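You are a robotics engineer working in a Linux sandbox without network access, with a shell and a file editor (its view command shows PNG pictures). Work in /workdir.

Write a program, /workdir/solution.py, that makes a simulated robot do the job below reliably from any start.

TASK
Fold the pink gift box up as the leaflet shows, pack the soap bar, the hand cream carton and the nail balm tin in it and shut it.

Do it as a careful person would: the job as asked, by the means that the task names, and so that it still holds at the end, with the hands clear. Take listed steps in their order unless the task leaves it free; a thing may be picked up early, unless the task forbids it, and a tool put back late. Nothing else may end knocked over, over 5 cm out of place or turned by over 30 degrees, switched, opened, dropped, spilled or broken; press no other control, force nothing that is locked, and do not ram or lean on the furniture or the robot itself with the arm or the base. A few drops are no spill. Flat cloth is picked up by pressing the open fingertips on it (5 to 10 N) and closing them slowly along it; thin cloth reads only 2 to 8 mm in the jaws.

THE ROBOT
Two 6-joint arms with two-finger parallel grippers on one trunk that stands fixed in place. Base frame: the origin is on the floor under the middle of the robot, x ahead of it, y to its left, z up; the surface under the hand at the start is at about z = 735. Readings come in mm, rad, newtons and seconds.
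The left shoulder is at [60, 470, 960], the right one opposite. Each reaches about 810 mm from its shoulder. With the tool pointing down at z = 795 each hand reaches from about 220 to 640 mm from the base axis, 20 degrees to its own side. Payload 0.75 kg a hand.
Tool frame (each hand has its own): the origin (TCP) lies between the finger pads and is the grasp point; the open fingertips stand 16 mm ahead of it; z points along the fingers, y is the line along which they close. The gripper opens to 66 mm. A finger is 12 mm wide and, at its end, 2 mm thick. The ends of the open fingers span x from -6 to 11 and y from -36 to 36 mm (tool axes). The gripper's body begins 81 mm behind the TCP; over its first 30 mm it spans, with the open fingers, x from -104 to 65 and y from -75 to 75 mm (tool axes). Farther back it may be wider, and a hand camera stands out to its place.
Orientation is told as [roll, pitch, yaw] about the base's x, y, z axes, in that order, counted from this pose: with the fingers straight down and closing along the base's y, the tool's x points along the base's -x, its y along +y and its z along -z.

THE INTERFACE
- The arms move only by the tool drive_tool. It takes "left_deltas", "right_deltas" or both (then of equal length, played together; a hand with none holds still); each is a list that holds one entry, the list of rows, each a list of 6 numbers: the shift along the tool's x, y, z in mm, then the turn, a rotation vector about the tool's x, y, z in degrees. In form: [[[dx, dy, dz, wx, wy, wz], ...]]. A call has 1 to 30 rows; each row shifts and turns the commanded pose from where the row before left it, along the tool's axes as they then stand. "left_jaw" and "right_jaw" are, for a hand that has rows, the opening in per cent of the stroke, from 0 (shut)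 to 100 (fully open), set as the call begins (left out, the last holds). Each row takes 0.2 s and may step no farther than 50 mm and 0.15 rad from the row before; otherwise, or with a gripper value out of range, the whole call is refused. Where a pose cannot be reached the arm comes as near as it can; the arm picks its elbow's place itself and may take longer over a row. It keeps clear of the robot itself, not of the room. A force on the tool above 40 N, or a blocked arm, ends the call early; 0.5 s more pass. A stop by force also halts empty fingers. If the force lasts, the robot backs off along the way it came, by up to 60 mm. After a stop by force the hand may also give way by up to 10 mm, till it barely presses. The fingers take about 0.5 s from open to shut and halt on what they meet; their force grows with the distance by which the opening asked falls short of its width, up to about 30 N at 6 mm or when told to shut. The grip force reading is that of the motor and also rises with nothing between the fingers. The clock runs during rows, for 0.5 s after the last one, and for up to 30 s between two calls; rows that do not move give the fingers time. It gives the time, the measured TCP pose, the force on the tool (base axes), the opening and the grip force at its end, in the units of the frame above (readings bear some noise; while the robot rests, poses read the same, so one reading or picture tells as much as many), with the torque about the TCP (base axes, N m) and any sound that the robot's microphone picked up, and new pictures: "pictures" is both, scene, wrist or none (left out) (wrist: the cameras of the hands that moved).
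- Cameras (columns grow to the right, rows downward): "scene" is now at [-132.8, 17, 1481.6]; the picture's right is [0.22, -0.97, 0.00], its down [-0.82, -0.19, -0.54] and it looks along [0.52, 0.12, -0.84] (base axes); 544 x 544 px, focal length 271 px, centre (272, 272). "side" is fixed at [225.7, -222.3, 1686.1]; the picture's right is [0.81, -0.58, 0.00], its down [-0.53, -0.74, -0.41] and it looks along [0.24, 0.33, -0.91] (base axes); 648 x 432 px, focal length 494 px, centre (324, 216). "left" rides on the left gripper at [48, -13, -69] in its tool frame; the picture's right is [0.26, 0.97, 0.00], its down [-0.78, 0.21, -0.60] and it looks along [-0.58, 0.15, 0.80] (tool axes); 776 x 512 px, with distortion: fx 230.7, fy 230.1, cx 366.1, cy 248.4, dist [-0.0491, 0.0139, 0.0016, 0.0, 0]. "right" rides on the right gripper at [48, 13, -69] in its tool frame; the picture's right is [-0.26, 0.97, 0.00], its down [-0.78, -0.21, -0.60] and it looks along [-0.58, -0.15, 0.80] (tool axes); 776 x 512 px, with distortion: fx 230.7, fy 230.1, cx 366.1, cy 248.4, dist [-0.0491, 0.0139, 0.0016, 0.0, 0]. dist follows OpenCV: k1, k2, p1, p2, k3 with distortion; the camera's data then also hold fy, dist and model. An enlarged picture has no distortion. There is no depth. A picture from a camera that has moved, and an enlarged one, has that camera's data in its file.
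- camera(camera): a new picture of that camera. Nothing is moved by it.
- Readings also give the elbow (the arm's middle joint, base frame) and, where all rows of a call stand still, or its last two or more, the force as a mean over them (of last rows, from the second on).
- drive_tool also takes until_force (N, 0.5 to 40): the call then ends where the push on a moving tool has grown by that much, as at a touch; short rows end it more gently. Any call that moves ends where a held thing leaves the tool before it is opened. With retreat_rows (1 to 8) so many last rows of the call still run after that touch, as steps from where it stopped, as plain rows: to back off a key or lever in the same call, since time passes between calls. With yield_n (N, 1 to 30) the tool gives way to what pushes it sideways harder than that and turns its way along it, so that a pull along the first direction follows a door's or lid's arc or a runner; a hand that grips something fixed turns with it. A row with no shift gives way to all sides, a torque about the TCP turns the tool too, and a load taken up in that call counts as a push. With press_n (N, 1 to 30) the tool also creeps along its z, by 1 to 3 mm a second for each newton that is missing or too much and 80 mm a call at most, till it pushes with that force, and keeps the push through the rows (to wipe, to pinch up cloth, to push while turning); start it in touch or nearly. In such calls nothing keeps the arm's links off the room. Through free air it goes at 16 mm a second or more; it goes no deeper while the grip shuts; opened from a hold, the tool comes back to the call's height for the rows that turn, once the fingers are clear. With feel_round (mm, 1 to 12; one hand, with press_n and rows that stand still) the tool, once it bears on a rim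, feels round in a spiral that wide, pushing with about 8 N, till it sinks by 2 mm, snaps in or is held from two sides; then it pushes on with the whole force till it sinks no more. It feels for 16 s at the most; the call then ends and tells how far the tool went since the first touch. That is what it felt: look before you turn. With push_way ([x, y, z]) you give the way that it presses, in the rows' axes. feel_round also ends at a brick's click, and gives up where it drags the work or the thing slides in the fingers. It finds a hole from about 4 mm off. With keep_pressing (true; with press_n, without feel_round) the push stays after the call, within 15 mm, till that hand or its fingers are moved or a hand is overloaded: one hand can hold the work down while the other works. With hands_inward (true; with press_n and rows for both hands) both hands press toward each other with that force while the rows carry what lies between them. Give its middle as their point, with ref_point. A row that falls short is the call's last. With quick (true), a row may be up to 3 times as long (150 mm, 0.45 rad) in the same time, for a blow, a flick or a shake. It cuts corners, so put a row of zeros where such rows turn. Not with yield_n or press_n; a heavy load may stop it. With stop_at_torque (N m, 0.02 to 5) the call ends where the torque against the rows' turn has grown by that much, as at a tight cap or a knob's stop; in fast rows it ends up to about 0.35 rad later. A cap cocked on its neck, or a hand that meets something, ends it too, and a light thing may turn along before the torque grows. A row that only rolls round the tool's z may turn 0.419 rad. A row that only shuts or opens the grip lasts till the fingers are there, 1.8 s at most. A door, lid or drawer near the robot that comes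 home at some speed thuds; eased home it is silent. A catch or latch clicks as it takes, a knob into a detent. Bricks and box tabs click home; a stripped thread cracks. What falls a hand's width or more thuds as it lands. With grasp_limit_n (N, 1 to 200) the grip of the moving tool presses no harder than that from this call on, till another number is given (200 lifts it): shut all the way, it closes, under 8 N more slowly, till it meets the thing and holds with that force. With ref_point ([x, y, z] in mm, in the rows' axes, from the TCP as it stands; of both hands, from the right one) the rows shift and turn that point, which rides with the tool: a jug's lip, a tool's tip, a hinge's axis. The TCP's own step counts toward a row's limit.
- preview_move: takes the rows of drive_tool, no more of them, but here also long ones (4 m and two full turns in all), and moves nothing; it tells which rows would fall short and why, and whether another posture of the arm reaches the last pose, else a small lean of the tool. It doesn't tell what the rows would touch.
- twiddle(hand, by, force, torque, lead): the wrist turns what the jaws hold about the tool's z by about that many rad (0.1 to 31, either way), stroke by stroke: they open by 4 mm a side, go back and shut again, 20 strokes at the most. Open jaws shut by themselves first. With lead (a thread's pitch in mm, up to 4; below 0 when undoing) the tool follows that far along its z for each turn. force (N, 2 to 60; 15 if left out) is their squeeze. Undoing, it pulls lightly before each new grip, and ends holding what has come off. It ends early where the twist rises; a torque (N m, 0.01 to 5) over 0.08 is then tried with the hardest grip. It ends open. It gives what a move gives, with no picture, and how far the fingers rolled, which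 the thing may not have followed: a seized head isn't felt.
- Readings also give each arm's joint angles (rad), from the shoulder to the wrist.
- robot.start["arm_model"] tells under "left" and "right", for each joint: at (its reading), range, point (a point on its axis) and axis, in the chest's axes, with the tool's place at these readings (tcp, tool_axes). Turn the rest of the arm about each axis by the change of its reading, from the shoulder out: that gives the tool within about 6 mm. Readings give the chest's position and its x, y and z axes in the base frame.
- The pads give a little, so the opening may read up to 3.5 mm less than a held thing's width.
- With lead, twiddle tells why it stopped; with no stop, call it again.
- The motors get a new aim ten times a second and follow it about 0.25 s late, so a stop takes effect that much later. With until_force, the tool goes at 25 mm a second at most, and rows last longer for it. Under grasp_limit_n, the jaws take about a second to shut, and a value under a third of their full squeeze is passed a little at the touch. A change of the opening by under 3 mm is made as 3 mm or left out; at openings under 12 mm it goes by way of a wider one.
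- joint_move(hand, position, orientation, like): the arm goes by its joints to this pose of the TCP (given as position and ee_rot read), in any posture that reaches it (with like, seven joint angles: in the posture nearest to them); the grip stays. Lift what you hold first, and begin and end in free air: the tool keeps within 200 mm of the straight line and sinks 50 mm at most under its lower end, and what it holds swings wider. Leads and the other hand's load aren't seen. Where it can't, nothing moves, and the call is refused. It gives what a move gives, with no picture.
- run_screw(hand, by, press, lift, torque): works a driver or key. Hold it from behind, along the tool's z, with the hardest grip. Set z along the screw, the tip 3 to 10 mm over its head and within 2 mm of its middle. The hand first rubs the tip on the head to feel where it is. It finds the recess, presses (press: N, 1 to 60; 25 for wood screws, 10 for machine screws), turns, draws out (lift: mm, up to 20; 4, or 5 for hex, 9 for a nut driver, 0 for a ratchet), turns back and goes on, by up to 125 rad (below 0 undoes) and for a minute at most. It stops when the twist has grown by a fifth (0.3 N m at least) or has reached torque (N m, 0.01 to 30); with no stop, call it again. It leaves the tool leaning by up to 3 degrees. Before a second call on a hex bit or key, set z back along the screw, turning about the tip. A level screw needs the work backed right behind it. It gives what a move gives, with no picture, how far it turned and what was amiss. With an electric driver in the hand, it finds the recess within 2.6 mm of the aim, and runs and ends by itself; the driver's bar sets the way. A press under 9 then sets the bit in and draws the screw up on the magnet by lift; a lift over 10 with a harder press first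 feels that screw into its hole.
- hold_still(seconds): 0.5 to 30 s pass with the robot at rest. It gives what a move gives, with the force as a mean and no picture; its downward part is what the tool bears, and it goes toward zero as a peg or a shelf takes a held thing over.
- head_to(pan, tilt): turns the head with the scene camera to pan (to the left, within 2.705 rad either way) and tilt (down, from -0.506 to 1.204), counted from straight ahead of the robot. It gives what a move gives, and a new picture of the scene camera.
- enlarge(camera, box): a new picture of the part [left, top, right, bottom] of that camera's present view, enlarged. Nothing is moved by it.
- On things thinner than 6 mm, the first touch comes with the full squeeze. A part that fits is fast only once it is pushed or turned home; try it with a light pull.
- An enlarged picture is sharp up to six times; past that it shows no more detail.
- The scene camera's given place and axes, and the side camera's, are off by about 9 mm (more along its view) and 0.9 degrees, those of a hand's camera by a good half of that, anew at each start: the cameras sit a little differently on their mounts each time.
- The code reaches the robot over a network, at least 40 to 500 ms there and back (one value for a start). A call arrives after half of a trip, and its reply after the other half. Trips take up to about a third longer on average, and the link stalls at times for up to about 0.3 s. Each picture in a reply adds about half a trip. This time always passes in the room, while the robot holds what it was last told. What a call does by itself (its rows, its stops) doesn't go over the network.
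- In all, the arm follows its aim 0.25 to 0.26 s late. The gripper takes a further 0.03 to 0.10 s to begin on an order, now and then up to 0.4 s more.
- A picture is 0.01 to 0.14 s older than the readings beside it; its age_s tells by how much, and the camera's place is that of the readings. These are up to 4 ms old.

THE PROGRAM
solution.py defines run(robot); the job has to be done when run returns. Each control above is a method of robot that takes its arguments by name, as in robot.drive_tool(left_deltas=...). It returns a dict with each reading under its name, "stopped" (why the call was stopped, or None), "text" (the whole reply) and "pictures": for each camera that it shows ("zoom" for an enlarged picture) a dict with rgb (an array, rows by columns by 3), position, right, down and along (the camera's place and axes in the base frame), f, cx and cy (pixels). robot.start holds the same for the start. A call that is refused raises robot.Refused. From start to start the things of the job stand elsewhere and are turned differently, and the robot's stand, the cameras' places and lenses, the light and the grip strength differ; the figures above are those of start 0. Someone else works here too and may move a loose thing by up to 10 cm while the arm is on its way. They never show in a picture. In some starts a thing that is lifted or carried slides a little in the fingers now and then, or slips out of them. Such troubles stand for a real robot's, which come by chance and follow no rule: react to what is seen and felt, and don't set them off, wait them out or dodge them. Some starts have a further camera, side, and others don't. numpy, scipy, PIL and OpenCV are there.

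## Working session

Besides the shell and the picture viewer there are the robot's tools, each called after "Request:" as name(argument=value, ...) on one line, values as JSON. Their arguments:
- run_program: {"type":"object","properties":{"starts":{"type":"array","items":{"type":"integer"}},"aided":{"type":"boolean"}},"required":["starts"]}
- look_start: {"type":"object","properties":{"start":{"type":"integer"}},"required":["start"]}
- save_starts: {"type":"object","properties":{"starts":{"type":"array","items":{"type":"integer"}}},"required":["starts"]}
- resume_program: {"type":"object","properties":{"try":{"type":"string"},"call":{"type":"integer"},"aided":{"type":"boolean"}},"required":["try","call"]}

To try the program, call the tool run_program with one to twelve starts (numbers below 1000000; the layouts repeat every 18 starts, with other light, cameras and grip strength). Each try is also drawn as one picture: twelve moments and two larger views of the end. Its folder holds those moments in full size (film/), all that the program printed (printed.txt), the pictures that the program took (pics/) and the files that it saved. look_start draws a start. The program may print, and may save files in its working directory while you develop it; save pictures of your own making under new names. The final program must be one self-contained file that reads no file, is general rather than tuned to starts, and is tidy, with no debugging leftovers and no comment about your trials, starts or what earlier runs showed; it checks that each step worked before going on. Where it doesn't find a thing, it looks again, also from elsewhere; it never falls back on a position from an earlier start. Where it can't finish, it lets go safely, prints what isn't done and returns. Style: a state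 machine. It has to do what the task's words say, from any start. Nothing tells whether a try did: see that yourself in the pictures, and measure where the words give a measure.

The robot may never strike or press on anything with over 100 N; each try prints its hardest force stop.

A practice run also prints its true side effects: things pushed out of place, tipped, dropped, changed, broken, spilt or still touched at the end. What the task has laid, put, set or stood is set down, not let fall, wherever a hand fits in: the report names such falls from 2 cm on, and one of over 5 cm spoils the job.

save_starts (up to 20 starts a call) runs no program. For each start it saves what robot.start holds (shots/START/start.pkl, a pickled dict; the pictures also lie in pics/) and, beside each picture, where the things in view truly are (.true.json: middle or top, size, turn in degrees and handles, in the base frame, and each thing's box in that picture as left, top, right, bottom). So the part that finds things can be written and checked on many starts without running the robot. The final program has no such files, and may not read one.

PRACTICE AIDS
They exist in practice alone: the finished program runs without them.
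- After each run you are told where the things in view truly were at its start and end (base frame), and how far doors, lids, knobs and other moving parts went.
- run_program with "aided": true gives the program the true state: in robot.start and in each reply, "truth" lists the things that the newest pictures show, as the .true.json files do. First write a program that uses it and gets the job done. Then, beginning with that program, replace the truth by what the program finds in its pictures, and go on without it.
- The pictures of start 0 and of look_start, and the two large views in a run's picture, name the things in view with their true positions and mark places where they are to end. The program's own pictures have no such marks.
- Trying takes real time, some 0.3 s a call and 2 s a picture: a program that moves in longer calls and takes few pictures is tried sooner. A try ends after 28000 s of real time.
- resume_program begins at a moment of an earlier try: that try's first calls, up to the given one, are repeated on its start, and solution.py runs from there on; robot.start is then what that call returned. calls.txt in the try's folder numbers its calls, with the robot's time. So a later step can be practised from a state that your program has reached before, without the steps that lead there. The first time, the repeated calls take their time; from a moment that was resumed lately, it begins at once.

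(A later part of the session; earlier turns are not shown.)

```bash
cd /workdir && ls && wc -l src/*.py dev/*.py && cat mk.sh lg.sh && cat dev/e26.py
```

```text
__pycache__
dev
lg.sh
mk.sh
pics
runs
sheet.py
shots
solution.py
src
start0
tmp
   127 src/a_base.py
   148 src/b_arm.py
   130 src/c_motion.py
    53 src/d_finger.py
   131 src/e_box.py
   232 src/f_plan.py
   119 dev/devkit.py
    17 dev/e1.py
    19 dev/e10.py
    17 dev/e11.py
    21 dev/e12.py
     4 dev/e13.py
    25 dev/e14.py
    13 dev/e15.py
     6 dev/e16.py
     5 dev/e17.py
     6 dev/e18.py
    15 dev/e19.py
    16 dev/e2.py
     8 dev/e20.py
    24 dev/e21.py
     9 dev/e22.py
     4 dev/e23.py
     4 dev/e24.py
     8 dev/e25.py
    10 dev/e26.py
    24 dev/e3.py
    21 dev/e4.py
    24 dev/e5.py
    20 dev/e6.py
    26 dev/e7.py
    19 dev/e8.py
    30 dev/e9.py
    26 dev/fake.py
    34 dev/kin.py
    51 dev/lib0.py
   522 dev/prim.py
  1968 total
#!/bin/bash
# mk.sh experiment.py [checkpoint.pkl]
cat src/[a-z]_*.py dev/devkit.py dev/prim.py $1 > solution.py
if [ -n "$2" ]; then python3 -c "
import base64,sys,re
f='$2'; n=re.search(r'_(\d+)\.pkl',f).group(1)
print('CK=',base64.b64encode(open(f,'rb').read())); print('CKN=',n); print(f,'call',n,file=sys.stderr)" >> solution.py; fi
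python3 -m py_compile solution.py
cut -c1-200 $(ls -d /workdir/runs/*|tail -1)/out.txt | sed -E 's/(fro|rim|inn|lef|rig|lfe|lbe|rfe|rbe)=(8[6-9]|9[0-2]) ?//g'
def run(robot):
    m=resume(robot)
    tip_up(m,'back',angle=80,goal=box_pose(315,180,-60),end=42); m.dump('back')
    fold_flat(m,'left wing',155,26)
    fold_flat(m,'right wing',155,26); m.dump('wings')
    fold_flat(m,'flap',100,26); m.dump('flap')
    FAKE['tipped']={'floor':0,'back':33}
    tip_up(m,'back',0,goal=box_pose(335,60,-68)); m.dump('out')
    shut_lid(m)
FAKE={'tipped':{'back':42,'floor':42}}
```

```bash
cd /workdir && cat src/a_base.py src/b_arm.py src/c_motion.py
```

```text
import re

import cv2
import numpy as np
from scipy.ndimage import map_coordinates
from scipy.optimize import least_squares
from scipy.spatial import ConvexHull
from scipy.spatial.distance import cdist
from scipy.spatial.transform import Rotation

TABLE = 735.0
SIDES = ("left", "right")
UP = np.array([0.0, 0.0, 1.0])
TOOL_DOWN = np.diag([-1.0, 1.0, -1.0])


class Trouble(Exception):
    """A step could not be done."""


def vec(*values):
    return np.array(values, float)


def unit(v):
    return np.asarray(v, float) / np.linalg.norm(v, axis=-1, keepdims=True)


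def cross(a, b):
    return vec(a[1] * b[2] - a[2] * b[1], a[2] * b[0] - a[0] * b[2], a[0] * b[1] - a[1] * b[0])


def rot(w):
    return cv2.Rodrigues(np.array(w, float))[0]


def rotvec(R):
    s = 0.5 * vec(R[2, 1] - R[1, 2], R[0, 2] - R[2, 0], R[1, 0] - R[0, 1])
    sine, cosine = np.linalg.norm(s), 0.5 * (np.trace(R) - 1)
    if cosine < -0.9:
        return Rotation.from_matrix(R).as_rotvec()
    return s if sine < 1e-9 else s / sine * np.arctan2(sine, cosine)


def turn(axis, degrees):
    return rot(unit(axis) * np.radians(degrees))


def sind(degrees):
    return np.sin(np.radians(degrees))


def cosd(degrees):
    return np.cos(np.radians(degrees))


class Pose:
    """A rigid placement: position p in mm and rotation R."""

    def __init__(self, p=(0, 0, 0), R=None):
        self.p = np.array(p, float)
        self.R = np.eye(3) if R is None else np.array(R, float)

    def __matmul__(self, other):
        return Pose(self.p + self.R @ other.p, self.R @ other.R)

    def __call__(self, points):
        return np.asarray(points, float) @ self.R.T + self.p

    def inv(self):
        return Pose(-self.R.T @ self.p, self.R.T)

    def shifted(self, shift):
        return Pose(self.p + shift, self.R)

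    def nudged(self, twist):
        return Pose(self.p + twist[:3], rot(twist[3:]) @ self.R)

    def twist_to(self, other):
        return np.r_[other.p - self.p, rotvec(other.R @ self.R.T)]


def pivot(point, axis, degrees):
    """The turn about an axis through a point."""
    R = turn(axis, degrees)
    return Pose(point - R @ point, R)


class View:
    """A picture with its lens and its place (axes: right, down, along)."""

    def __init__(self, picture, pose=None):
        self.rgb = picture["rgb"]
        self.size = self.rgb.shape[1::-1]
        self.focal = vec(picture["f"], picture.get("fy", picture["f"]))
        self.centre = vec(picture["cx"], picture["cy"])
        self.dist = picture.get("dist")
        axes = np.c_[picture["right"], picture["down"], picture["along"]]
        self.pose = pose or Pose(picture["position"], Rotation.from_matrix(axes).as_matrix())
        smooth = cv2.GaussianBlur(self.rgb.astype(np.float32), (0, 0), 0.8)
        self.smooth = smooth
        self.light = smooth.mean(2)
        self.pink = (smooth[..., 0] + smooth[..., 2] - 2 * smooth[..., 1]) / (3 * self.light + 30)

    def project(self, points, pose=None):
        pose = pose or self.pose
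        local = (np.asarray(points, float) - pose.p) @ pose.R
        xy = local[..., :2] / np.maximum(local[..., 2:], 1.0)
        if self.dist is not None:
            k1, k2, p1, p2, _ = self.dist
            x, y = xy[..., 0], xy[..., 1]
            r2 = x * x + y * y
            gain = 1 + k1 * r2 + k2 * r2 * r2
            xy = np.stack([x * gain + 2 * p1 * x * y + p2 * (r2 + 2 * x * x),
                           y * gain + 2 * p2 * x * y + p1 * (r2 + 2 * y * y)], -1)
        return xy * self.focal + self.centre

    def shows(self, points, pose=None, margin=2):
        pose = pose or self.pose
        local = (np.asarray(points, float) - pose.p) @ pose.R
        uv = self.project(points, pose)
        ahead = np.linalg.norm(local, axis=-1) < 2.6 * local[..., 2]
        return ahead & (uv > margin).all(-1) & (uv < np.array(self.size) - margin).all(-1)

    @staticmethod
    def sample(image, uv):
        return map_coordinates(image, [uv[..., 1] - 0.5, uv[..., 0] - 0.5], order=1, mode="nearest")


# ---------------------------------------------------------------- arms

TIP = vec(3.5, 0, 16)
WRIST = vec(0, 0, -100)
FULL_GAP = 66.0
JOINTS = [0, 1, 3, 4, 5, 6]
STIFFNESS = vec(250, 250, 230, 50, 120, 30) * 1000.0
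FRICTION_LAG = vec(2.9, 13, 7, 2.5, 3.5, 2.3) / 1000.0
ERROR_SPREAD = np.r_[[0.03] * 6, [8.0] * 3, [0.006] * 3, [0.004] * 4, [0.6] * 3, [0.005] * 3]


class Arm:
    """Kinematics of one arm, the errors of its readings and the friction lag of its joints."""

    def __init__(self, side, start):
        model = start["arm_model"][side]
        chest = Pose(start["chest position"], np.array(start["chest axes"]).T)
        self.side = side
        self.sign = 1 if side == "left" else -1
        self.zero = np.array(model["at"])[JOINTS]
        self.limits = np.array(model["range"])[JOINTS]
        self.pivots = chest(np.array(model["point"])[JOINTS])
        self.axes = unit(np.array(model["axis"])[JOINTS] @ chest.R.T)
        self.tool = chest @ Pose(model["tcp"], Rotation.from_matrix(np.array(model["tool_axes"]).T).as_matrix())
        self.errors = np.zeros(len(ERROR_SPREAD))
        self.mount = None
        self.sightings = []
        self.droop = np.zeros(6)
        self.jaw = FULL_GAP
        self.read(start)
        self.rebase(self.reading)

    def read(self, reply):
        self.q = np.array(reply[self.side + "_joint angles"])[JOINTS]
        R = Rotation.from_euler("xyz", reply[self.side + "_ee_rot"]).as_matrix() @ TOOL_DOWN
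        self.reading = Pose(reply[self.side + "_position"], R)
        self.gap = reply[self.side + "_finger_gap"]
        self.force = np.array(reply[self.side + "_wrist_force"])

    def rebase(self, aim):
        """Takes note of the pose from which the next rows count."""
        self.aim = aim
        self.q_goal = self.q.copy()
        self.heading = np.zeros(6)
        self.push = np.zeros(3)

    def frames(self, q):
        R, t = np.eye(3), np.zeros(3)
        pivots, axes = np.empty((6, 3)), np.empty((6, 3))
        for i in range(6):
            pivots[i], axes[i] = R @ self.pivots[i] + t, R @ self.axes[i]
            step = rot(self.axes[i] * (q[i] - self.zero[i]))
            t = t + R @ (self.pivots[i] - step @ self.pivots[i])
            R = R @ step
        return Pose(t, R) @ self.tool, pivots, axes

    def jacobian(self, q):
        pose, pivots, axes = self.frames(q)
        return pose, np.vstack([np.cross(axes, pose.p - pivots).T, axes.T])

    def true_pose(self, q=None, errors=None):
        """Where the tool is at these joint readings, after offsets, sag and the stand's shift."""
        q = self.q if q is None else q
        errors = self.errors if errors is None else errors
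        _, pivots, axes = self.frames(q)
        weight_at = pivots[5] * 0.9 + 0.1 * self.frames(q)[0].p
        levers = np.cross(weight_at - pivots[1:5], -UP)
        sag = (levers * axes[1:5]).sum(1) / vec(150, 150, 50, 50)
        pose = self.frames(q + errors[:6] + np.r_[0, errors[12:16] * sag, 0])[0]
        stand = rot(errors[9:12])
        return Pose(self.pivots[1] + errors[6:9] + stand @ (pose.p - self.pivots[1]), stand @ pose.R)

    def camera_pose(self, q=None, errors=None):
        errors = self.errors if errors is None else errors
        return self.true_pose(q, errors) @ self.mount.nudged(errors[16:])

    def solve(self, goal, q, true=True):
        """Joint readings for a pose, and by how many mm they miss it."""
        weights = vec(1, 1, 1, 200, 200, 200)
        q = np.array(q, float)
        for _ in range(40):
            pose, J = self.jacobian(q)
            miss = (self.true_pose(q) if true else pose).twist_to(goal) * weights
            if np.abs(miss).max() < 0.03:
                break
            J = J * weights[:, None]
            step = np.linalg.solve(J.T @ J + 4 * np.eye(6), J.T @ miss)
            q = np.clip(q + step * min(1, 0.4 / np.abs(step).max()), self.limits[:, 0], self.limits[:, 1])
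        return q, np.linalg.norm(miss)

    def postures(self, p, R):
        """Closed form for many true poses: readings for both bends of the wrist, the wrist's distance, the elbow."""
        upper, fore = self.pivots[2] - self.pivots[1], self.pivots[4] - self.pivots[2]
        a, b = np.linalg.norm(upper), np.linalg.norm(fore)
        bearing0, upper0, fore0 = np.arctan2(upper[1], upper[0]), np.arcsin(upper[2] / a), np.arcsin(fore[2] / b)
        stand = rot(self.errors[9:12])
        R = stand.T @ R
        d = (p - self.pivots[1] - self.errors[6:9]) @ stand - np.linalg.norm(self.tool.p - self.pivots[4]) * R[..., 2]
        span = np.linalg.norm(d, axis=-1)
        bearing, rise = np.arctan2(d[..., 1], d[..., 0]), np.arcsin(d[..., 2] / span)
        upper = rise + np.arccos(np.clip((a * a + span ** 2 - b * b) / (2 * a * span), -1, 1))
        fore = rise - np.arccos(np.clip((b * b + span ** 2 - a * a) / (2 * b * span), -1, 1))

        def forearm(bearing, rise):
            ahead = np.stack([np.cos(bearing) * np.cos(rise), np.sin(bearing) * np.cos(rise), np.sin(rise)], -1)
            left = np.stack([-np.sin(bearing), np.cos(bearing), 0 * bearing], -1)
            return np.stack([ahead, left, np.cross(ahead, left)], -2)
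        straight = forearm(bearing0, fore0) @ self.frames(np.r_[self.zero[:3], 0, 0, 0])[0].R
        M = forearm(bearing, fore) @ R @ straight.T
        q = np.stack([self.zero[0] - self.sign * (bearing - bearing0), self.zero[1] - (upper - upper0),
                      self.zero[2] - (fore - upper) + (fore0 - upper0),
                      -self.sign * np.arctan2(M[..., 1, 0], -M[..., 2, 0]), np.arccos(np.clip(M[..., 0, 0], -1, 1)),
                      -self.sign * np.arctan2(M[..., 0, 1], M[..., 0, 2])], -1)
        q = np.stack([q, q * vec(1, 1, 1, 1, -1, 1) + vec(0, 0, 0, np.pi, 0, np.pi)]) - self.errors[:6]
        elbow = self.pivots[1] + a * forearm(bearing, upper)[..., 0, :]
        return (q + np.pi) % (2 * np.pi) - np.pi, span, elbow

    def calibrate(self):
        """Fits the errors to the camera poses that were measured against the flat blank."""
        def misfit(x):
            errors = x * ERROR_SPREAD
            parts = [weight @ self.camera_pose(q, errors).twist_to(pose) for q, pose, weight in self.sightings]
            return np.concatenate(parts + [x])
        fit = least_squares(misfit, self.errors / ERROR_SPREAD, loss="soft_l1", f_scale=2.0, max_nfev=12)
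        self.errors = fit.x * ERROR_SPREAD
        return np.sqrt((fit.fun[:-len(ERROR_SPREAD)].reshape(-1, 6) ** 2).mean(1))

    def aims(self, path, pushes):
        """Poses to command, which lead the path by the friction lag and press with the given forces."""
        aims = []
        for q, push in zip(path, pushes):
            moving = np.abs(q - self.q_goal) > 0.0008
            self.heading = np.where(moving, np.sign(q - self.q_goal), self.heading)
            self.q_goal = np.where(moving, q, self.q_goal)
            pose, J = self.jacobian(q)
            lag = FRICTION_LAG * vec(1, 0.034 * np.linalg.norm((pose(WRIST) - self.pivots[1])[:2]) / 13, 1, 1, 1, 1)
            torque = J[:3].T @ push + J[3:].T @ cross(pose.R @ TIP, push)
            aims.append(self.frames(q + self.heading * lag + torque / STIFFNESS)[0].nudged(self.droop))
        self.q_goal, self.push = np.array(path[-1]), np.array(pushes[-1], float)
        return aims

    def learn_droop(self, gain):
        """After a free move: takes up a share of what the tool still misses."""
        miss = self.frames(self.q)[0].twist_to(self.frames(self.q_goal)[0])
        if np.linalg.norm(miss[:3]) < 20:
            self.droop += gain * miss * vec(1, 1, 1, 0.5, 0.5, 0.5)


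# ---------------------------------------------------------------- motion

JOINT_PACE = vec(1.6, 1.6, 1.3, 0.8, 0.8, 0.8)


def tool_pose(point, R, at=TIP):
    """The tool pose that puts the tool's point `at` on `point`."""
    return Pose(np.asarray(point, float) - R @ at, R)


class Motion:
    """Turns paths of true tool poses into the robot's rows."""

    def __init__(self, robot):
        self.robot = robot
        self.arms = {side: Arm(side, robot.start) for side in SIDES}
        self.reply = robot.start

    def note(self, reply):
        self.reply = reply
        if re.search("click|thud|crack|sound", reply["text"]): print("SOUND", self.robot.n, {k: v for k, v in reply.items() if "sound" in k or "hear" in k}, [l for l in reply["text"].split("\n") if re.search("click|thud|crack|sound", l)])
        for arm in self.arms.values():
            arm.read(reply)
        return reply

    def line(self, arm, poses, speed, q=None):
        """Joint readings along straight pieces through the poses, `speed` mm a row at the fingertips."""
        q = arm.q_goal if q is None else q
        here, path = arm.true_pose(q), []
        for goal in poses:
            start, end, w = here(TIP), goal(TIP), rotvec(goal.R @ here.R.T)
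            count = int(max(1, np.ceil(np.linalg.norm(end - start) / speed), np.ceil(np.linalg.norm(w) * 200 / max(speed, 10))))
            for share in np.arange(1, count + 1) / count:
                q, miss = arm.solve(tool_pose(start + (end - start) * share, rot(w * share) @ here.R), q)
                if miss > 3:
                    raise Trouble(f"the {arm.side} hand can't reach {np.round(end)}")
                path.append(q)
            here = goal
        return path

    def play(self, paths, pushes=None, jaws=None, rest=1, free=False, **options):
        """Runs joint paths of one or both arms together; pushes are forces in N, one or one a row."""
        pushes, jaws = pushes or {}, jaws or {}
        paths = {**{arm: [] for arm in jaws}, **paths}
        count = max(1, max(map(len, paths.values())), *(len(np.atleast_2d(p)) for p in pushes.values())) + rest
        aims = {}
        for arm, path in paths.items():
            path = list(path) + [path[-1] if len(path) else arm.q_goal] * (count - len(path))
            push = np.atleast_2d(pushes.get(arm, arm.push))
            aims[arm] = arm.aims(path, np.vstack([push, np.repeat(push[-1:], count - len(push), 0)]))
        for arm, gap in jaws.items():
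            options[arm.side + "_jaw"] = float(np.clip(100 * gap / FULL_GAP, 0, 100))
        done = 0
        while done < count:
            rows, marks = self.rows({arm: aims[arm][done:] for arm in paths})
            reply = self.note(self.robot.drive_tool(**rows, **options))
            if reply["stopped"] or "out of reach" in reply["text"]:
                print("HALT", reply["stopped"], [l for l in reply["text"].split("\n") if "reach" in l])
                if "left the tool" not in (reply["stopped"] or ""):
                    for arm in paths:
                        arm.rebase(arm.reading)
                    return False
                row = re.search(r"row (\d+)", reply["stopped"])
                marks = [0] + marks[:int(row.group(1)) - 1] if row else marks
                for arm in paths:
                    arm.aim = arm.reading
            done += marks[-1]
        for arm in paths:
            if free and not arm.push.any():
                arm.learn_droop(0.5)
        return True

    @staticmethod
    def rows(aims):
        """One call's rows toward the aims, and how many aims are reached after each row."""
        rows, marks, done = {arm: [] for arm in aims}, [], 0
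        while len(marks) < 30 and done < min(map(len, aims.values())):
            steps = {arm: arm.aim.twist_to(aims[arm][done]) for arm in aims}
            parts = 1 + int(max(max(np.linalg.norm(s[:3]) / 48, np.linalg.norm(s[3:]) / 0.145) for s in steps.values()))
            for arm, step in steps.items():
                back = arm.aim.R.T
                rows[arm].append((np.r_[back @ step[:3], np.degrees(back @ step[3:])] / parts).tolist())
                arm.aim = arm.aim.nudged(step / parts)
            done += parts == 1
            marks.append(done)
        return {arm.side + "_deltas": [rows[arm]] for arm in aims}, marks

    def move(self, arm, *poses, speed=20, push=None, jaw=None, rest=1, free=False, **options):
        path = self.line(arm, poses, speed)
        if free and path and speed > 8:
            last = path[-2] if len(path) > 1 else arm.q_goal
            path[-1:] = [last + (path[-1] - last) * share for share in (0.55, 0.85, 1.0)]
        return self.play({arm: path}, None if push is None else {arm: push}, None if jaw is None else {arm: jaw},
                         rest, free, **options)

    def swing(self, goals, jaws=None):
        """Moves by the joints, which passes the wrist's awkward postures smoothly."""
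        paths = {}
        for arm, q in goals.items():
            count = int(np.abs((q - arm.q_goal) * JOINT_PACE).max() / 0.075) + 3
            shares = 0.5 - 0.5 * np.cos(np.pi * np.arange(1, count + 1) / count)
            paths[arm] = [arm.q_goal + (q - arm.q_goal) * share for share in shares]
        return self.play(paths, {arm: np.zeros(3) for arm in goals}, jaws, free=True)

    def settle(self, arm, goal, within=1.2, tries=4):
        """Corrects a free hand until its fingertips read close to the goal."""
        q = arm.solve(goal, arm.q)[0]
        for _ in range(tries):
            if np.linalg.norm(arm.true_pose()(TIP) - goal(TIP)) < within:
                break
            arm.q_goal = arm.q.copy()
            self.play({arm: [(q + arm.q) / 2, q]}, free=True)
        return np.linalg.norm(arm.true_pose()(TIP) - goal(TIP))

    def posture(self, arm, goal):
        """Joint readings for a pose with the elbow up and the wrist bent down, or None."""
        reach = goal(vec(0, 0, -200)) - arm.pivots[1]
        q = vec(0, 0.4, 1.6, 0, 1.0, 0)
        q[0] = -arm.sign * np.arctan2(reach[1], reach[0])
        roll = rotvec(arm.frames(q)[0].R.T @ rot(self.lean(arm.frames(q)[0].R[:, 2], goal.R[:, 2])).T @ goal.R)[2]
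        q[5] = np.clip(roll * (arm.frames(q)[2][5] @ arm.frames(q)[0].R[:, 2]), -3.0, 3.0)
        q, miss = arm.solve(goal, q)
        return q if miss < 0.5 else None

    @staticmethod
    def lean(a, b):
        axis = cross(a, b)
        return axis / max(np.linalg.norm(axis), 1e-9) * np.arccos(np.clip(a @ b, -1, 1))
```

```bash
cd /workdir && cat src/d_finger.py src/e_box.py src/f_plan.py
```

```text
# ---------------------------------------------------------------- fingers in the hand cameras

def finger_corners(finger, gap=FULL_GAP, length=34.0):
    """Corners of the last `length` mm of a finger (+1 or -1) in the tool frame, the tip's four first."""
    tip = [(x, y, 0) for y in (-0.42, 1.29) for x in (-1.37, 8.33)]
    flare = [(-0.35, 0.095), (0.24, 0.095), (-0.377, 0.43), (0.206, 0.43)]
    root = [(x + dx * length, y + dy * length, -length) for (x, y, _), (dx, dy) in zip(tip, flare)]
    return (np.array(tip + root) + (0, gap / 2, 16)) * (1, finger, 1)


def steepest(profile, offsets):
    """Per row: the height and the interpolated place of the profile's peak."""
    best = profile.argmax(1)
    rows, k = np.arange(len(best)), np.clip(best, 1, profile.shape[1] - 2)
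    before, peak, after = profile[rows, k - 1], profile[rows, k], profile[rows, k + 1]
    fine = np.clip(0.5 * (before - after) / np.minimum(before - 2 * peak + after, -1e-9), -1, 1)
    return np.where(best == k, peak, 0), offsets[k] + fine * (offsets[1] - offsets[0])


def find_mount(picture, sign):
    """The hand camera's pose in the tool frame, from the outline of the open fingers."""
    along = unit(vec(-0.5778, 0.153 * sign, 0.8017))
    right = unit(cross(cross(along, vec(0.256 * sign, 0.9667, 0)), along))
    nominal = Pose((47.5, -12.6 * sign, -69.4), np.c_[right, cross(along, right), along])
    view, x = View(picture, nominal), np.zeros(6)
    for radius in (36, 24, 12, 6, 3, 3):
        pose, points, normals = nominal.nudged(x), [], []
        for corners in (finger_corners(1), finger_corners(-1)):
            uv = view.project(corners, pose)
            hull = ConvexHull(uv).vertices
            for a, b in zip(hull, np.roll(hull, -1)):
                length = np.linalg.norm(uv[b] - uv[a])
                if min(a, b) < 4 and length > 5:
                    for share in np.linspace(2 / length, 1 - 2 / length, int(min(12, length / 2.5))):
                        points.append(corners[a] + (corners[b] - corners[a]) * share)
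                        normals.append((uv[b] - uv[a])[::-1] * (1, -1) / length)
        points, normals = np.array(points), np.array(normals)
        offsets = np.arange(-radius - 3, radius + 3.1, 0.5)
        uv = view.project(points, pose)
        light = view.sample(view.light, uv[:, None] + offsets[:, None] * normals[:, None])
        rise, shift = steepest((light[:, 8:-4] - light[:, 4:-8]) * (light[:, :-12] < 100), offsets[6:-6])
        seen = rise > 20
        edges = uv + shift[:, None] * normals

        def misfit(x):
            across = ((view.project(points, nominal.nudged(x)) - edges) * normals).sum(1)
            return np.r_[across[seen], x[:3] / 10, x[3:] / 0.015]
        fit = least_squares(misfit, x, loss="soft_l1" if radius > 6 else "cauchy", f_scale=max(0.5, radius / 8),
                            x_scale=[1, 1, 1, 0.005, 0.005, 0.005])
        x = fit.x
    return nominal.nudged(x), (np.abs(fit.fun[:-6]) < 0.7).sum() / len(points)


# ---------------------------------------------------------------- the blank
# Box frame: origin on the table under the floor's middle, x to the right, y toward the lid.

CARD = 1.5
HALF_X, HALF_Y, HEIGHT = 86.0, 59.5, 52.0


def both_halves(half):
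    return half + [(-x, y) for x, y in reversed(half)]


def make_panels():
    """name: (parent, a point of the hinge, the hinge's axis, outline in the flat blank)."""
    panels = {
        "floor": (None, (0, 59.5), (-1, 0), both_halves([(86, -59.5), (86, 59.5)])),
        "front": ("floor", (0, -59.5), (-1, 0), both_halves([(86, -111.5), (86, -59.5)])),
        "rim": ("front", (0, -111.5), (-1, 0), both_halves([(84.4, -116.2), (84.4, -111.5)])),
        "inner": ("rim", (0, -116.2), (-1, 0), both_halves([(31, -167.1), (33, -169.2), (63, -169.2), (65, -167.1),
                                                             (82, -167.1), (84.4, -116.2)])),
        "back": ("floor", (0, 59.5), (1, 0), both_halves([(86, 59.5), (86, 111.5)])),
        "lid": ("back", (0, 111.5), (1, 0), both_halves([(82.6, 111.5), (82.6, 224)])),
        "flap": ("lid", (0, 224), (1, 0), both_halves([(78.5, 224), (66.6, 269.3)])),
    }
    for side, s in (("left", -1), ("right", 1)):
        def mirrored(outline, sy=1):
            return [(s * x, sy * y) for x, y in outline][::s * sy]
        ear = [(88, 57.2), (137.2, 57.2), (137.3, 96.2), (127.3, 116.4), (88, 116.4)]
        wing = [(82.6, 117.2), (92.5, 119.9), (100.4, 125.2), (107.6, 132.9), (115.9, 144.4), (127.6, 167.3),
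                (127.6, 203), (82.6, 220.5)]
        wall = [(86, -57.2), (138.5, -57.2), (138.5, 57.2), (86, 57.2)]
        panels[side] = ("floor", (s * 86, 0), (0, -s), mirrored(wall))
        panels[side + " front ear"] = (side, (0, -57.2), (-1, 0), mirrored(ear, -1))
        panels[side + " back ear"] = (side, (0, 57.2), (1, 0), mirrored(ear))
        panels[side + " wing"] = ("lid", (s * 82.6, 0), (0, -s), mirrored(wing))
    return panels


PANELS = make_panels()
OUTLINE = np.array(both_halves([
    (31, -167.1), (33, -169.2), (63, -169.2), (65, -167.1), (82, -167.1), (84.4, -116.6), (88, -116.4),
    (127.3, -116.4), (137.3, -96.2), (137.2, -57), (138.5, -57), (138.5, 57), (137.2, 57), (137.3, 96.2),
    (127.3, 116.4), (88, 116.4), (82.6, 117.2), (92.5, 119.9), (100.4, 125.2), (107.6, 132.9), (115.9, 144.4),
    (127.6, 167.3), (127.6, 203), (82.6, 220.5), (78.5, 224), (66.6, 269.3)]))


def outline_samples(polygon, step=4.0):
    """Points along a counter-clockwise polygon, clear of its corners, with the edges' directions."""
    points, directions = [], []
    for a, b in zip(polygon, np.roll(polygon, -1, 0)):
        length = np.linalg.norm(b - a)
        if length > 8:
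            for share in np.linspace(2.5 / length, 1 - 2.5 / length, max(2, int(length / step))):
                points.append(a + (b - a) * share)
                directions.append((b - a) / length)
    return np.array(points), np.array(directions)


def box_pose(x, y, yaw):
    return Pose((x, y, TABLE), turn(UP, yaw))


def panel_points(outline):
    """Points on a panel: close together along its rim, wider apart inside."""
    outline = np.array(outline, float)
    rim = [a + (b - a) * share for a, b in zip(outline, np.roll(outline, -1, 0))
           for share in np.arange(0, 1, 4 / max(4, np.linalg.norm(b - a)))]
    (x0, y0), (x1, y1) = outline.min(0), outline.max(0)
    inside = [(x, y) for x in np.arange(x0 + 5, x1, 9) for y in np.arange(y0 + 5, y1, 9)
              if cv2.pointPolygonTest(outline.astype(np.float32), (x, y), True) > 2]
    return np.c_[rim + inside, np.zeros(len(rim + inside))]


PANEL_POINTS = {name: panel_points(panel[3]) for name, panel in PANELS.items()}


class Carton:
    """The box: its place and the angle of each crease, from 0 (flat) to 90 degrees (folded)."""

    def __init__(self, pose, angles=None):
        self.pose = pose
        self.angles = dict(angles or dict.fromkeys(PANELS, 0.0))

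    def bent(self, changes):
        return Carton(self.pose, {**self.angles, **changes})

    def frame(self, name):
        """Takes a panel's points of the flat blank to where they are now."""
        if name is None:
            return self.pose @ Pose(UP * CARD / 2)
        parent, point, axis, _ = PANELS[name]
        return self.frame(parent) @ pivot(vec(*point, 0), vec(*axis, 0), self.angles[name])

    def swing(self, name, degrees):
        """The motion of a panel whose crease turns by so much."""
        parent, point, axis, _ = PANELS[name]
        frame = self.frame(parent)
        return pivot(frame(vec(*point, 0)), frame.R @ vec(*axis, 0), degrees)

    def points(self, names=PANELS):
        return np.vstack([self.frame(name)(PANEL_POINTS[name]) for name in names] + [np.empty((0, 3))])


def fit_flat(view, box, radii):
    """The camera's pose from the flat blank's outline: pose, weight matrix, number of edge points met."""
    flat, directions = outline_samples(OUTLINE)
    points = box(np.c_[flat, np.full(len(flat), CARD)])
    onward = points + np.c_[directions, np.zeros(len(flat))] @ box.R.T
    x = np.zeros(6)
    for radius in radii:
        pose = view.pose.nudged(x)
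        uv = view.project(points, pose)
        normals = unit(view.project(onward, pose) - uv + 1e-9)[:, ::-1] * (-1, 1)
        offsets = np.arange(-radius - 4, radius + 4.1, 0.5)
        lines = uv[:, None] + offsets[:, None] * normals[:, None]
        pink, light = view.sample(view.pink, lines), view.sample(view.light, lines)
        drop = (pink[:, 4:-12] + pink[:, 6:-10] - pink[:, 10:-6] - pink[:, 12:-4]) / 2
        drop[(light[:, 16:] < 80) | (light[:, :-16] < 80)] = 0
        strength, shift = steepest(drop, offsets[8:-8])
        seen = (strength > 0.025) & view.shows(points, pose, radius + 4)
        edges = uv + shift[:, None] * normals

        def misfit(x):
            across = ((view.project(points[seen], view.pose.nudged(x)) - edges[seen]) * normals[seen]).sum(1)
            return np.r_[across, x[:3] / 30, x[3:] / 0.1]
        fit = least_squares(misfit, x, loss="soft_l1" if radius > 6 else "cauchy", f_scale=max(0.5, radius / 8),
                            x_scale=[1, 1, 1, 0.005, 0.005, 0.005])
        x = fit.x
    spread = 0.25 * np.linalg.inv(fit.jac.T @ fit.jac) + np.diag([0.3] * 3 + [0.001] * 3) ** 2
    return view.pose.nudged(x), np.linalg.cholesky(np.linalg.inv(spread)).T, int((np.abs(fit.fun[:-6]) < 1).sum())


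# ---------------------------------------------------------------- clearance and the choice of postures

class Solid:
    """A convex body."""

    def __init__(self, corners):
        self.corners = np.array(corners, float)
        self.planes = np.unique(ConvexHull(self.corners).equations.round(5), axis=0)

    def distance(self, points):
        return (points @ self.planes[:, :3].T + self.planes[:, 3]).max(-1).min(initial=FAR)

    def edge_points(self, step):
        on = np.abs(self.corners @ self.planes[:, :3].T + self.planes[:, 3]) < 0.02
        return np.vstack([np.linspace(a, b, 2 + int(np.linalg.norm(b - a) / step))
                          for i, a in enumerate(self.corners) for j, b in enumerate(self.corners[:i])
                          if (on[i] & on[j]).sum() > 1])


def block(xs, ys, zs):
    return Solid([(x, y, z) for x in xs for y in ys for z in zs])


FAR = 60.0
FINGER = Solid(np.vstack([finger_corners(1, 0, 65), finger_corners(1, 0, 65)[4:] - (0, 0, 32)]))
BODY = [block((-32, 32), (-76, 76), (-125, -80)), block((-38, 38), (-38, 38), (-235, -80)),
        block((25, 66), (-30, 30), (-105, -62)), block((-118, -30), (-33, 33), (-142, -88))]
BODY_POINTS = np.vstack([part.edge_points(16) for part in BODY])
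FINGER_POINTS = FINGER.edge_points(10)
PLATFORM = block((-400, 190), (-620, 620), (TABLE - 50, 843))
FOREARM = 38.0
BALLS = np.array([(3, 1, 6, 12), (3, 4, -16, 18), (0, 10, -44, 26), (3, -1, 6, 12), (3, -4, -16, 18), (0, -10, -44, 26),
                  (0, 52, -100, 34), (0, -52, -100, 34), (0, 0, -100, 44), (45, 0, -84, 35), (-55, 0, -115, 38),
                  (-92, 0, -115, 38), (0, 0, -150, 44), (0, 0, -200, 44)], float)
RADII = np.r_[BALLS[:, 3], [FOREARM] * 6]


def balls(p, R, gap, elbow):
    """The middles of the balls that cover a hand and its forearm, for one pose or for many."""
    spread = np.sign(BALLS[:, 1]) * (np.arange(len(BALLS)) < 6) * np.asarray(gap, float)[..., None] / 2
    hand = p[..., None, :] + (BALLS[:, :3] + spread[..., None] * vec(0, 1, 0)) @ R.swapaxes(-1, -2)
    wrist = hand[..., -1:, :]
    return np.concatenate([hand, wrist + (elbow[..., None, :] - wrist) * np.linspace(1 / 6, 1, 6)[:, None]], -2)


def apart(many, one):
    """The room between each of many sets of balls and all of some others."""
    one = one.reshape(-1, len(RADII), 3)
    gaps = cdist(many.reshape(-1, 3), one.reshape(-1, 3)) - np.tile(RADII, len(one))
    return (gaps.min(1).reshape(len(many), -1, len(RADII)) - RADII).min((1, 2))


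def hand_points(gap):
    finger = FINGER_POINTS + (0, gap / 2, 0)
    return np.vstack([finger, finger * (1, -1, 1), BODY_POINTS])


def hand_distance(pose, gap, points, fingers=True):
    """How far points are from the hand's body and, if asked, from its fingers."""
    local = (points - pose.p) @ pose.R
    local[:, 1] = np.abs(local[:, 1])
    local = local[(np.abs(local - (-25, 0, -110)) < (125, 105, 155)).all(1)]
    distance = min(part.distance(local) for part in BODY)
    return min(distance, FINGER.distance(local - (0, gap / 2, 0))) if fingers else distance


def crowding(room):
    return np.where(room < 8, np.inf, (np.maximum(0, 40 - room) / 16) ** 2)


class Stage:
    """A moment of a planned move: the box as it is then and the panels that the fingers may touch."""

    def __init__(self, carton, touch=()):
        self.shunned = carton.points([name for name in PANELS if name not in touch])
        self.everything = np.vstack([self.shunned, carton.points(touch)])


class Plan:
    """One way to do a move: an arm with one pose and one gap of the jaws for each stage."""

    def __init__(self, arm, poses, gaps, cost=0.0, **details):
        self.arm, self.poses, self.effort = arm, poses, cost
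        self.gaps = np.broadcast_to(gaps, len(poses))
        self.path = self.bulk = self.cost = self.room = None
        self.__dict__.update(details)


class Planner(Motion):
    """Picks postures that reach well and keep clear, and travels between them."""

    def __init__(self, robot):
        super().__init__(robot)
        self.carton = None
        self.fixtures = [PLATFORM]

    def other(self, arm):
        return self.arms["right" if arm.side == "left" else "left"]

    def clearance(self, pose, gap, forearm, stage):
        """The least spare room in mm; the fingers may come closer to the box and the table than the rest."""
        points = pose(hand_points(gap))
        return min(points[-len(BODY_POINTS):, 2].min() - TABLE - 6,
                   min(fixture.distance(points) for fixture in self.fixtures) - 6,
                   min(fixture.distance(forearm) for fixture in self.fixtures) - FOREARM + 5,
                   hand_distance(pose, gap, stage.shunned) * 2 - 2,
                   hand_distance(pose, gap, stage.everything, False) - 4,
                   cdist(forearm, stage.everything[::6]).min(initial=2 * FAR) - FOREARM)

    def bulk(self, arm, q=None, gap=None):
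        pose, pivots, _ = arm.frames((arm.q if q is None else q) + arm.errors[:6])
        return balls(pose.p, pose.R, arm.gap if gap is None else gap, pivots[2])

    def rank(self, plans):
        """Gives each plan its joint path and adds the cost of stretching and of a straight wrist; best first."""
        ranked = []
        for arm in self.arms.values():
            own = [plan for plan in plans if plan.arm is arm]
            if not own:
                continue
            p = np.array([[pose.p for pose in plan.poses] for plan in own])
            R = np.array([[pose.R for pose in plan.poses] for plan in own])
            q, span, elbow = arm.postures(p, R)
            bulks = balls(p, R, np.array([plan.gaps for plan in own]), elbow)
            q = np.unwrap(q, axis=2)
            spare = np.minimum(q - arm.limits[:, 0], arm.limits[:, 1] - q).min((2, 3))
            bend = np.abs(q[..., 4]).min(2)
            twist = np.abs(np.diff(q[..., 3], axis=2)).sum(2)
            cost = (np.maximum(0, span.max(1) - 540) / 25) ** 2 + (np.maximum(0, 0.65 - bend) / 0.2) ** 2 \
                + 0.6 * twist + 0.25 * np.abs(q[..., 3]).max(2) ** 2 + 0.5 * (q[..., 0, 4] < 0) + np.maximum(0, 0.4 - spare) * 4
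            cost[(spare < 0.1) | (bend < 0.22) | (span.max(1) > 594)] = np.inf
            for plan, paths, bulk, costs in zip(own, q.swapaxes(0, 1), bulks, cost.T):
                if np.isfinite(costs.min()):
                    plan.path, plan.bulk, plan.cost = paths[costs.argmin()], bulk, plan.effort + costs.min()
                    ranked.append(plan)
        return sorted(ranked, key=lambda plan: plan.cost)

    def fits(self, plan, stages):
        """Whether a plan keeps clear of the box and the furniture; a tight one costs more."""
        if plan.room is None:
            plan.room = FAR
            for i in np.argsort(-np.abs(np.arange(len(stages)) - len(stages) / 2.1)):
                plan.room = min(plan.room, self.clearance(plan.poses[i], plan.gaps[i], plan.bulk[i, -7:], stages[i]))
                if plan.room < 0:
                    return False
            plan.cost += (max(0, 14 - plan.room) / 7) ** 2
        return plan.room >= 0

    def best(self, plans, stages, other=None, count=1):
        """The best few plans that keep clear of everything, the other hand's bulk included."""
        plans, found = self.rank(plans), []
        if other is not None and plans:
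            for plan, cost in zip(plans, crowding(apart(np.array([plan.bulk for plan in plans]), other))):
                plan.cost += cost
        for plan in sorted(plans, key=lambda plan: plan.cost):
            if plan.cost >= (found[count - 1].cost if len(found) >= count else np.inf):
                break
            if self.fits(plan, stages):
                found = sorted(found + [plan], key=lambda plan: plan.cost)
        return found[:count]

    def choose(self, plans, stages, what, other=None):
        found = self.best(plans, stages, other)
        if not found:
            raise Trouble(f"no hand can get at {what}")
        return found[0]

    def pair(self, works, holds, stages):
        """The best plan of work together with a plan for the other hand to hold the box meanwhile."""
        best = (np.inf, None, None)
        for arm in self.arms.values():
            own = [hold for hold in holds if hold.arm is not arm]
            if not own:
                continue
            bulks = np.array([hold.bulk[-1] for hold in own])
            for work in (work for work in works if work.arm is arm):
                if work.cost >= best[0]:
                    break
                extra = work.cost + crowding(apart(bulks, work.bulk))
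                costs = extra + 0.5 * np.array([hold.cost for hold in own])
                for i in np.argsort(costs):
                    if costs[i] >= best[0]:
                        break
                    if self.fits(own[i], stages) and extra[i] + 0.5 * own[i].cost < best[0]:
                        best = (extra[i] + 0.5 * own[i].cost, work, own[i])
        return best

    def travel(self, arm, q, gap=None, load=0.0):
        """Goes to a posture by the joints, as high as it takes; `load` is how far a held thing stands out."""
        stage, other, widest = Stage(self.carton), self.bulk(self.other(arm)), max(arm.gap, gap or 0)

        def room(q):
            pose = arm.true_pose(q)
            tip = pose(TIP)
            bulk = self.bulk(arm, q, widest)
            spare = min(self.clearance(pose, widest, bulk[-7:], stage), apart(bulk[None], other)[0] - 5, tip[2] - TABLE - 8)
            if load:
                spare = min(spare, cdist([tip], stage.shunned).min() - load, min(f.distance(tip[None]) for f in self.fixtures) - load)
            return spare

        def raised(q, height):
            return q - vec(0, height / max(300, np.linalg.norm(arm.frames(q)[0].p - arm.pivots[1])), 0, 0, 0, 0)
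        start, best = arm.q_goal, (-np.inf, None)
        wanted = min(25, room(start) - 1, room(q) - 1)
        for first, last in ((0, 0), (40, 40), (0, 90), (90, 0), (90, 90), (160, 60), (60, 160), (160, 160), (250, 250)):
            corners = [start, raised(start, first), raised(q, last), q]
            path = np.vstack([np.linspace(a, b, 2 + int(np.abs((b - a) * JOINT_PACE).max() / 0.08))[1:]
                              for a, b in zip(corners, corners[1:]) if (a != b).any()] + [q])
            best = max(best, (min(map(room, path)), path), key=lambda way: way[0])
            if best[0] >= wanted:
                break
        if best[0] < min(wanted, 0) - 3:
            raise Trouble(f"the {arm.side} hand finds no free way")
        return self.glide(arm, best[1], gap)

    def glide(self, arm, path, gap=None):
        """Follows a joint path, starting and ending gently."""
        path = np.vstack([arm.q_goal, path])
        way = np.r_[0, np.cumsum(np.abs(np.diff(path, axis=0) * JOINT_PACE).max(1) + 1e-9)]
        count = int(way[-1] / 0.085) + 3
        marks = way[-1] * (0.5 - 0.5 * np.cos(np.pi * np.arange(1, count + 1) / count))
        rows = np.stack([np.interp(marks, way, joint) for joint in path.T], 1)
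        return self.play({arm: rows}, {arm: np.zeros(3)}, None if gap is None else {arm: gap}, free=True)

    def park(self, arm):
        """Takes a hand out of the way and out of the pictures."""
        q = self.posture(arm, Pose((330, arm.sign * 420, 1000), TOOL_DOWN))
        q[5] = np.clip(arm.q_goal[5], -1.5, 1.5)
        if np.abs(q - arm.q_goal)[:3].max() > 0.1:
            self.travel(arm, q)
```

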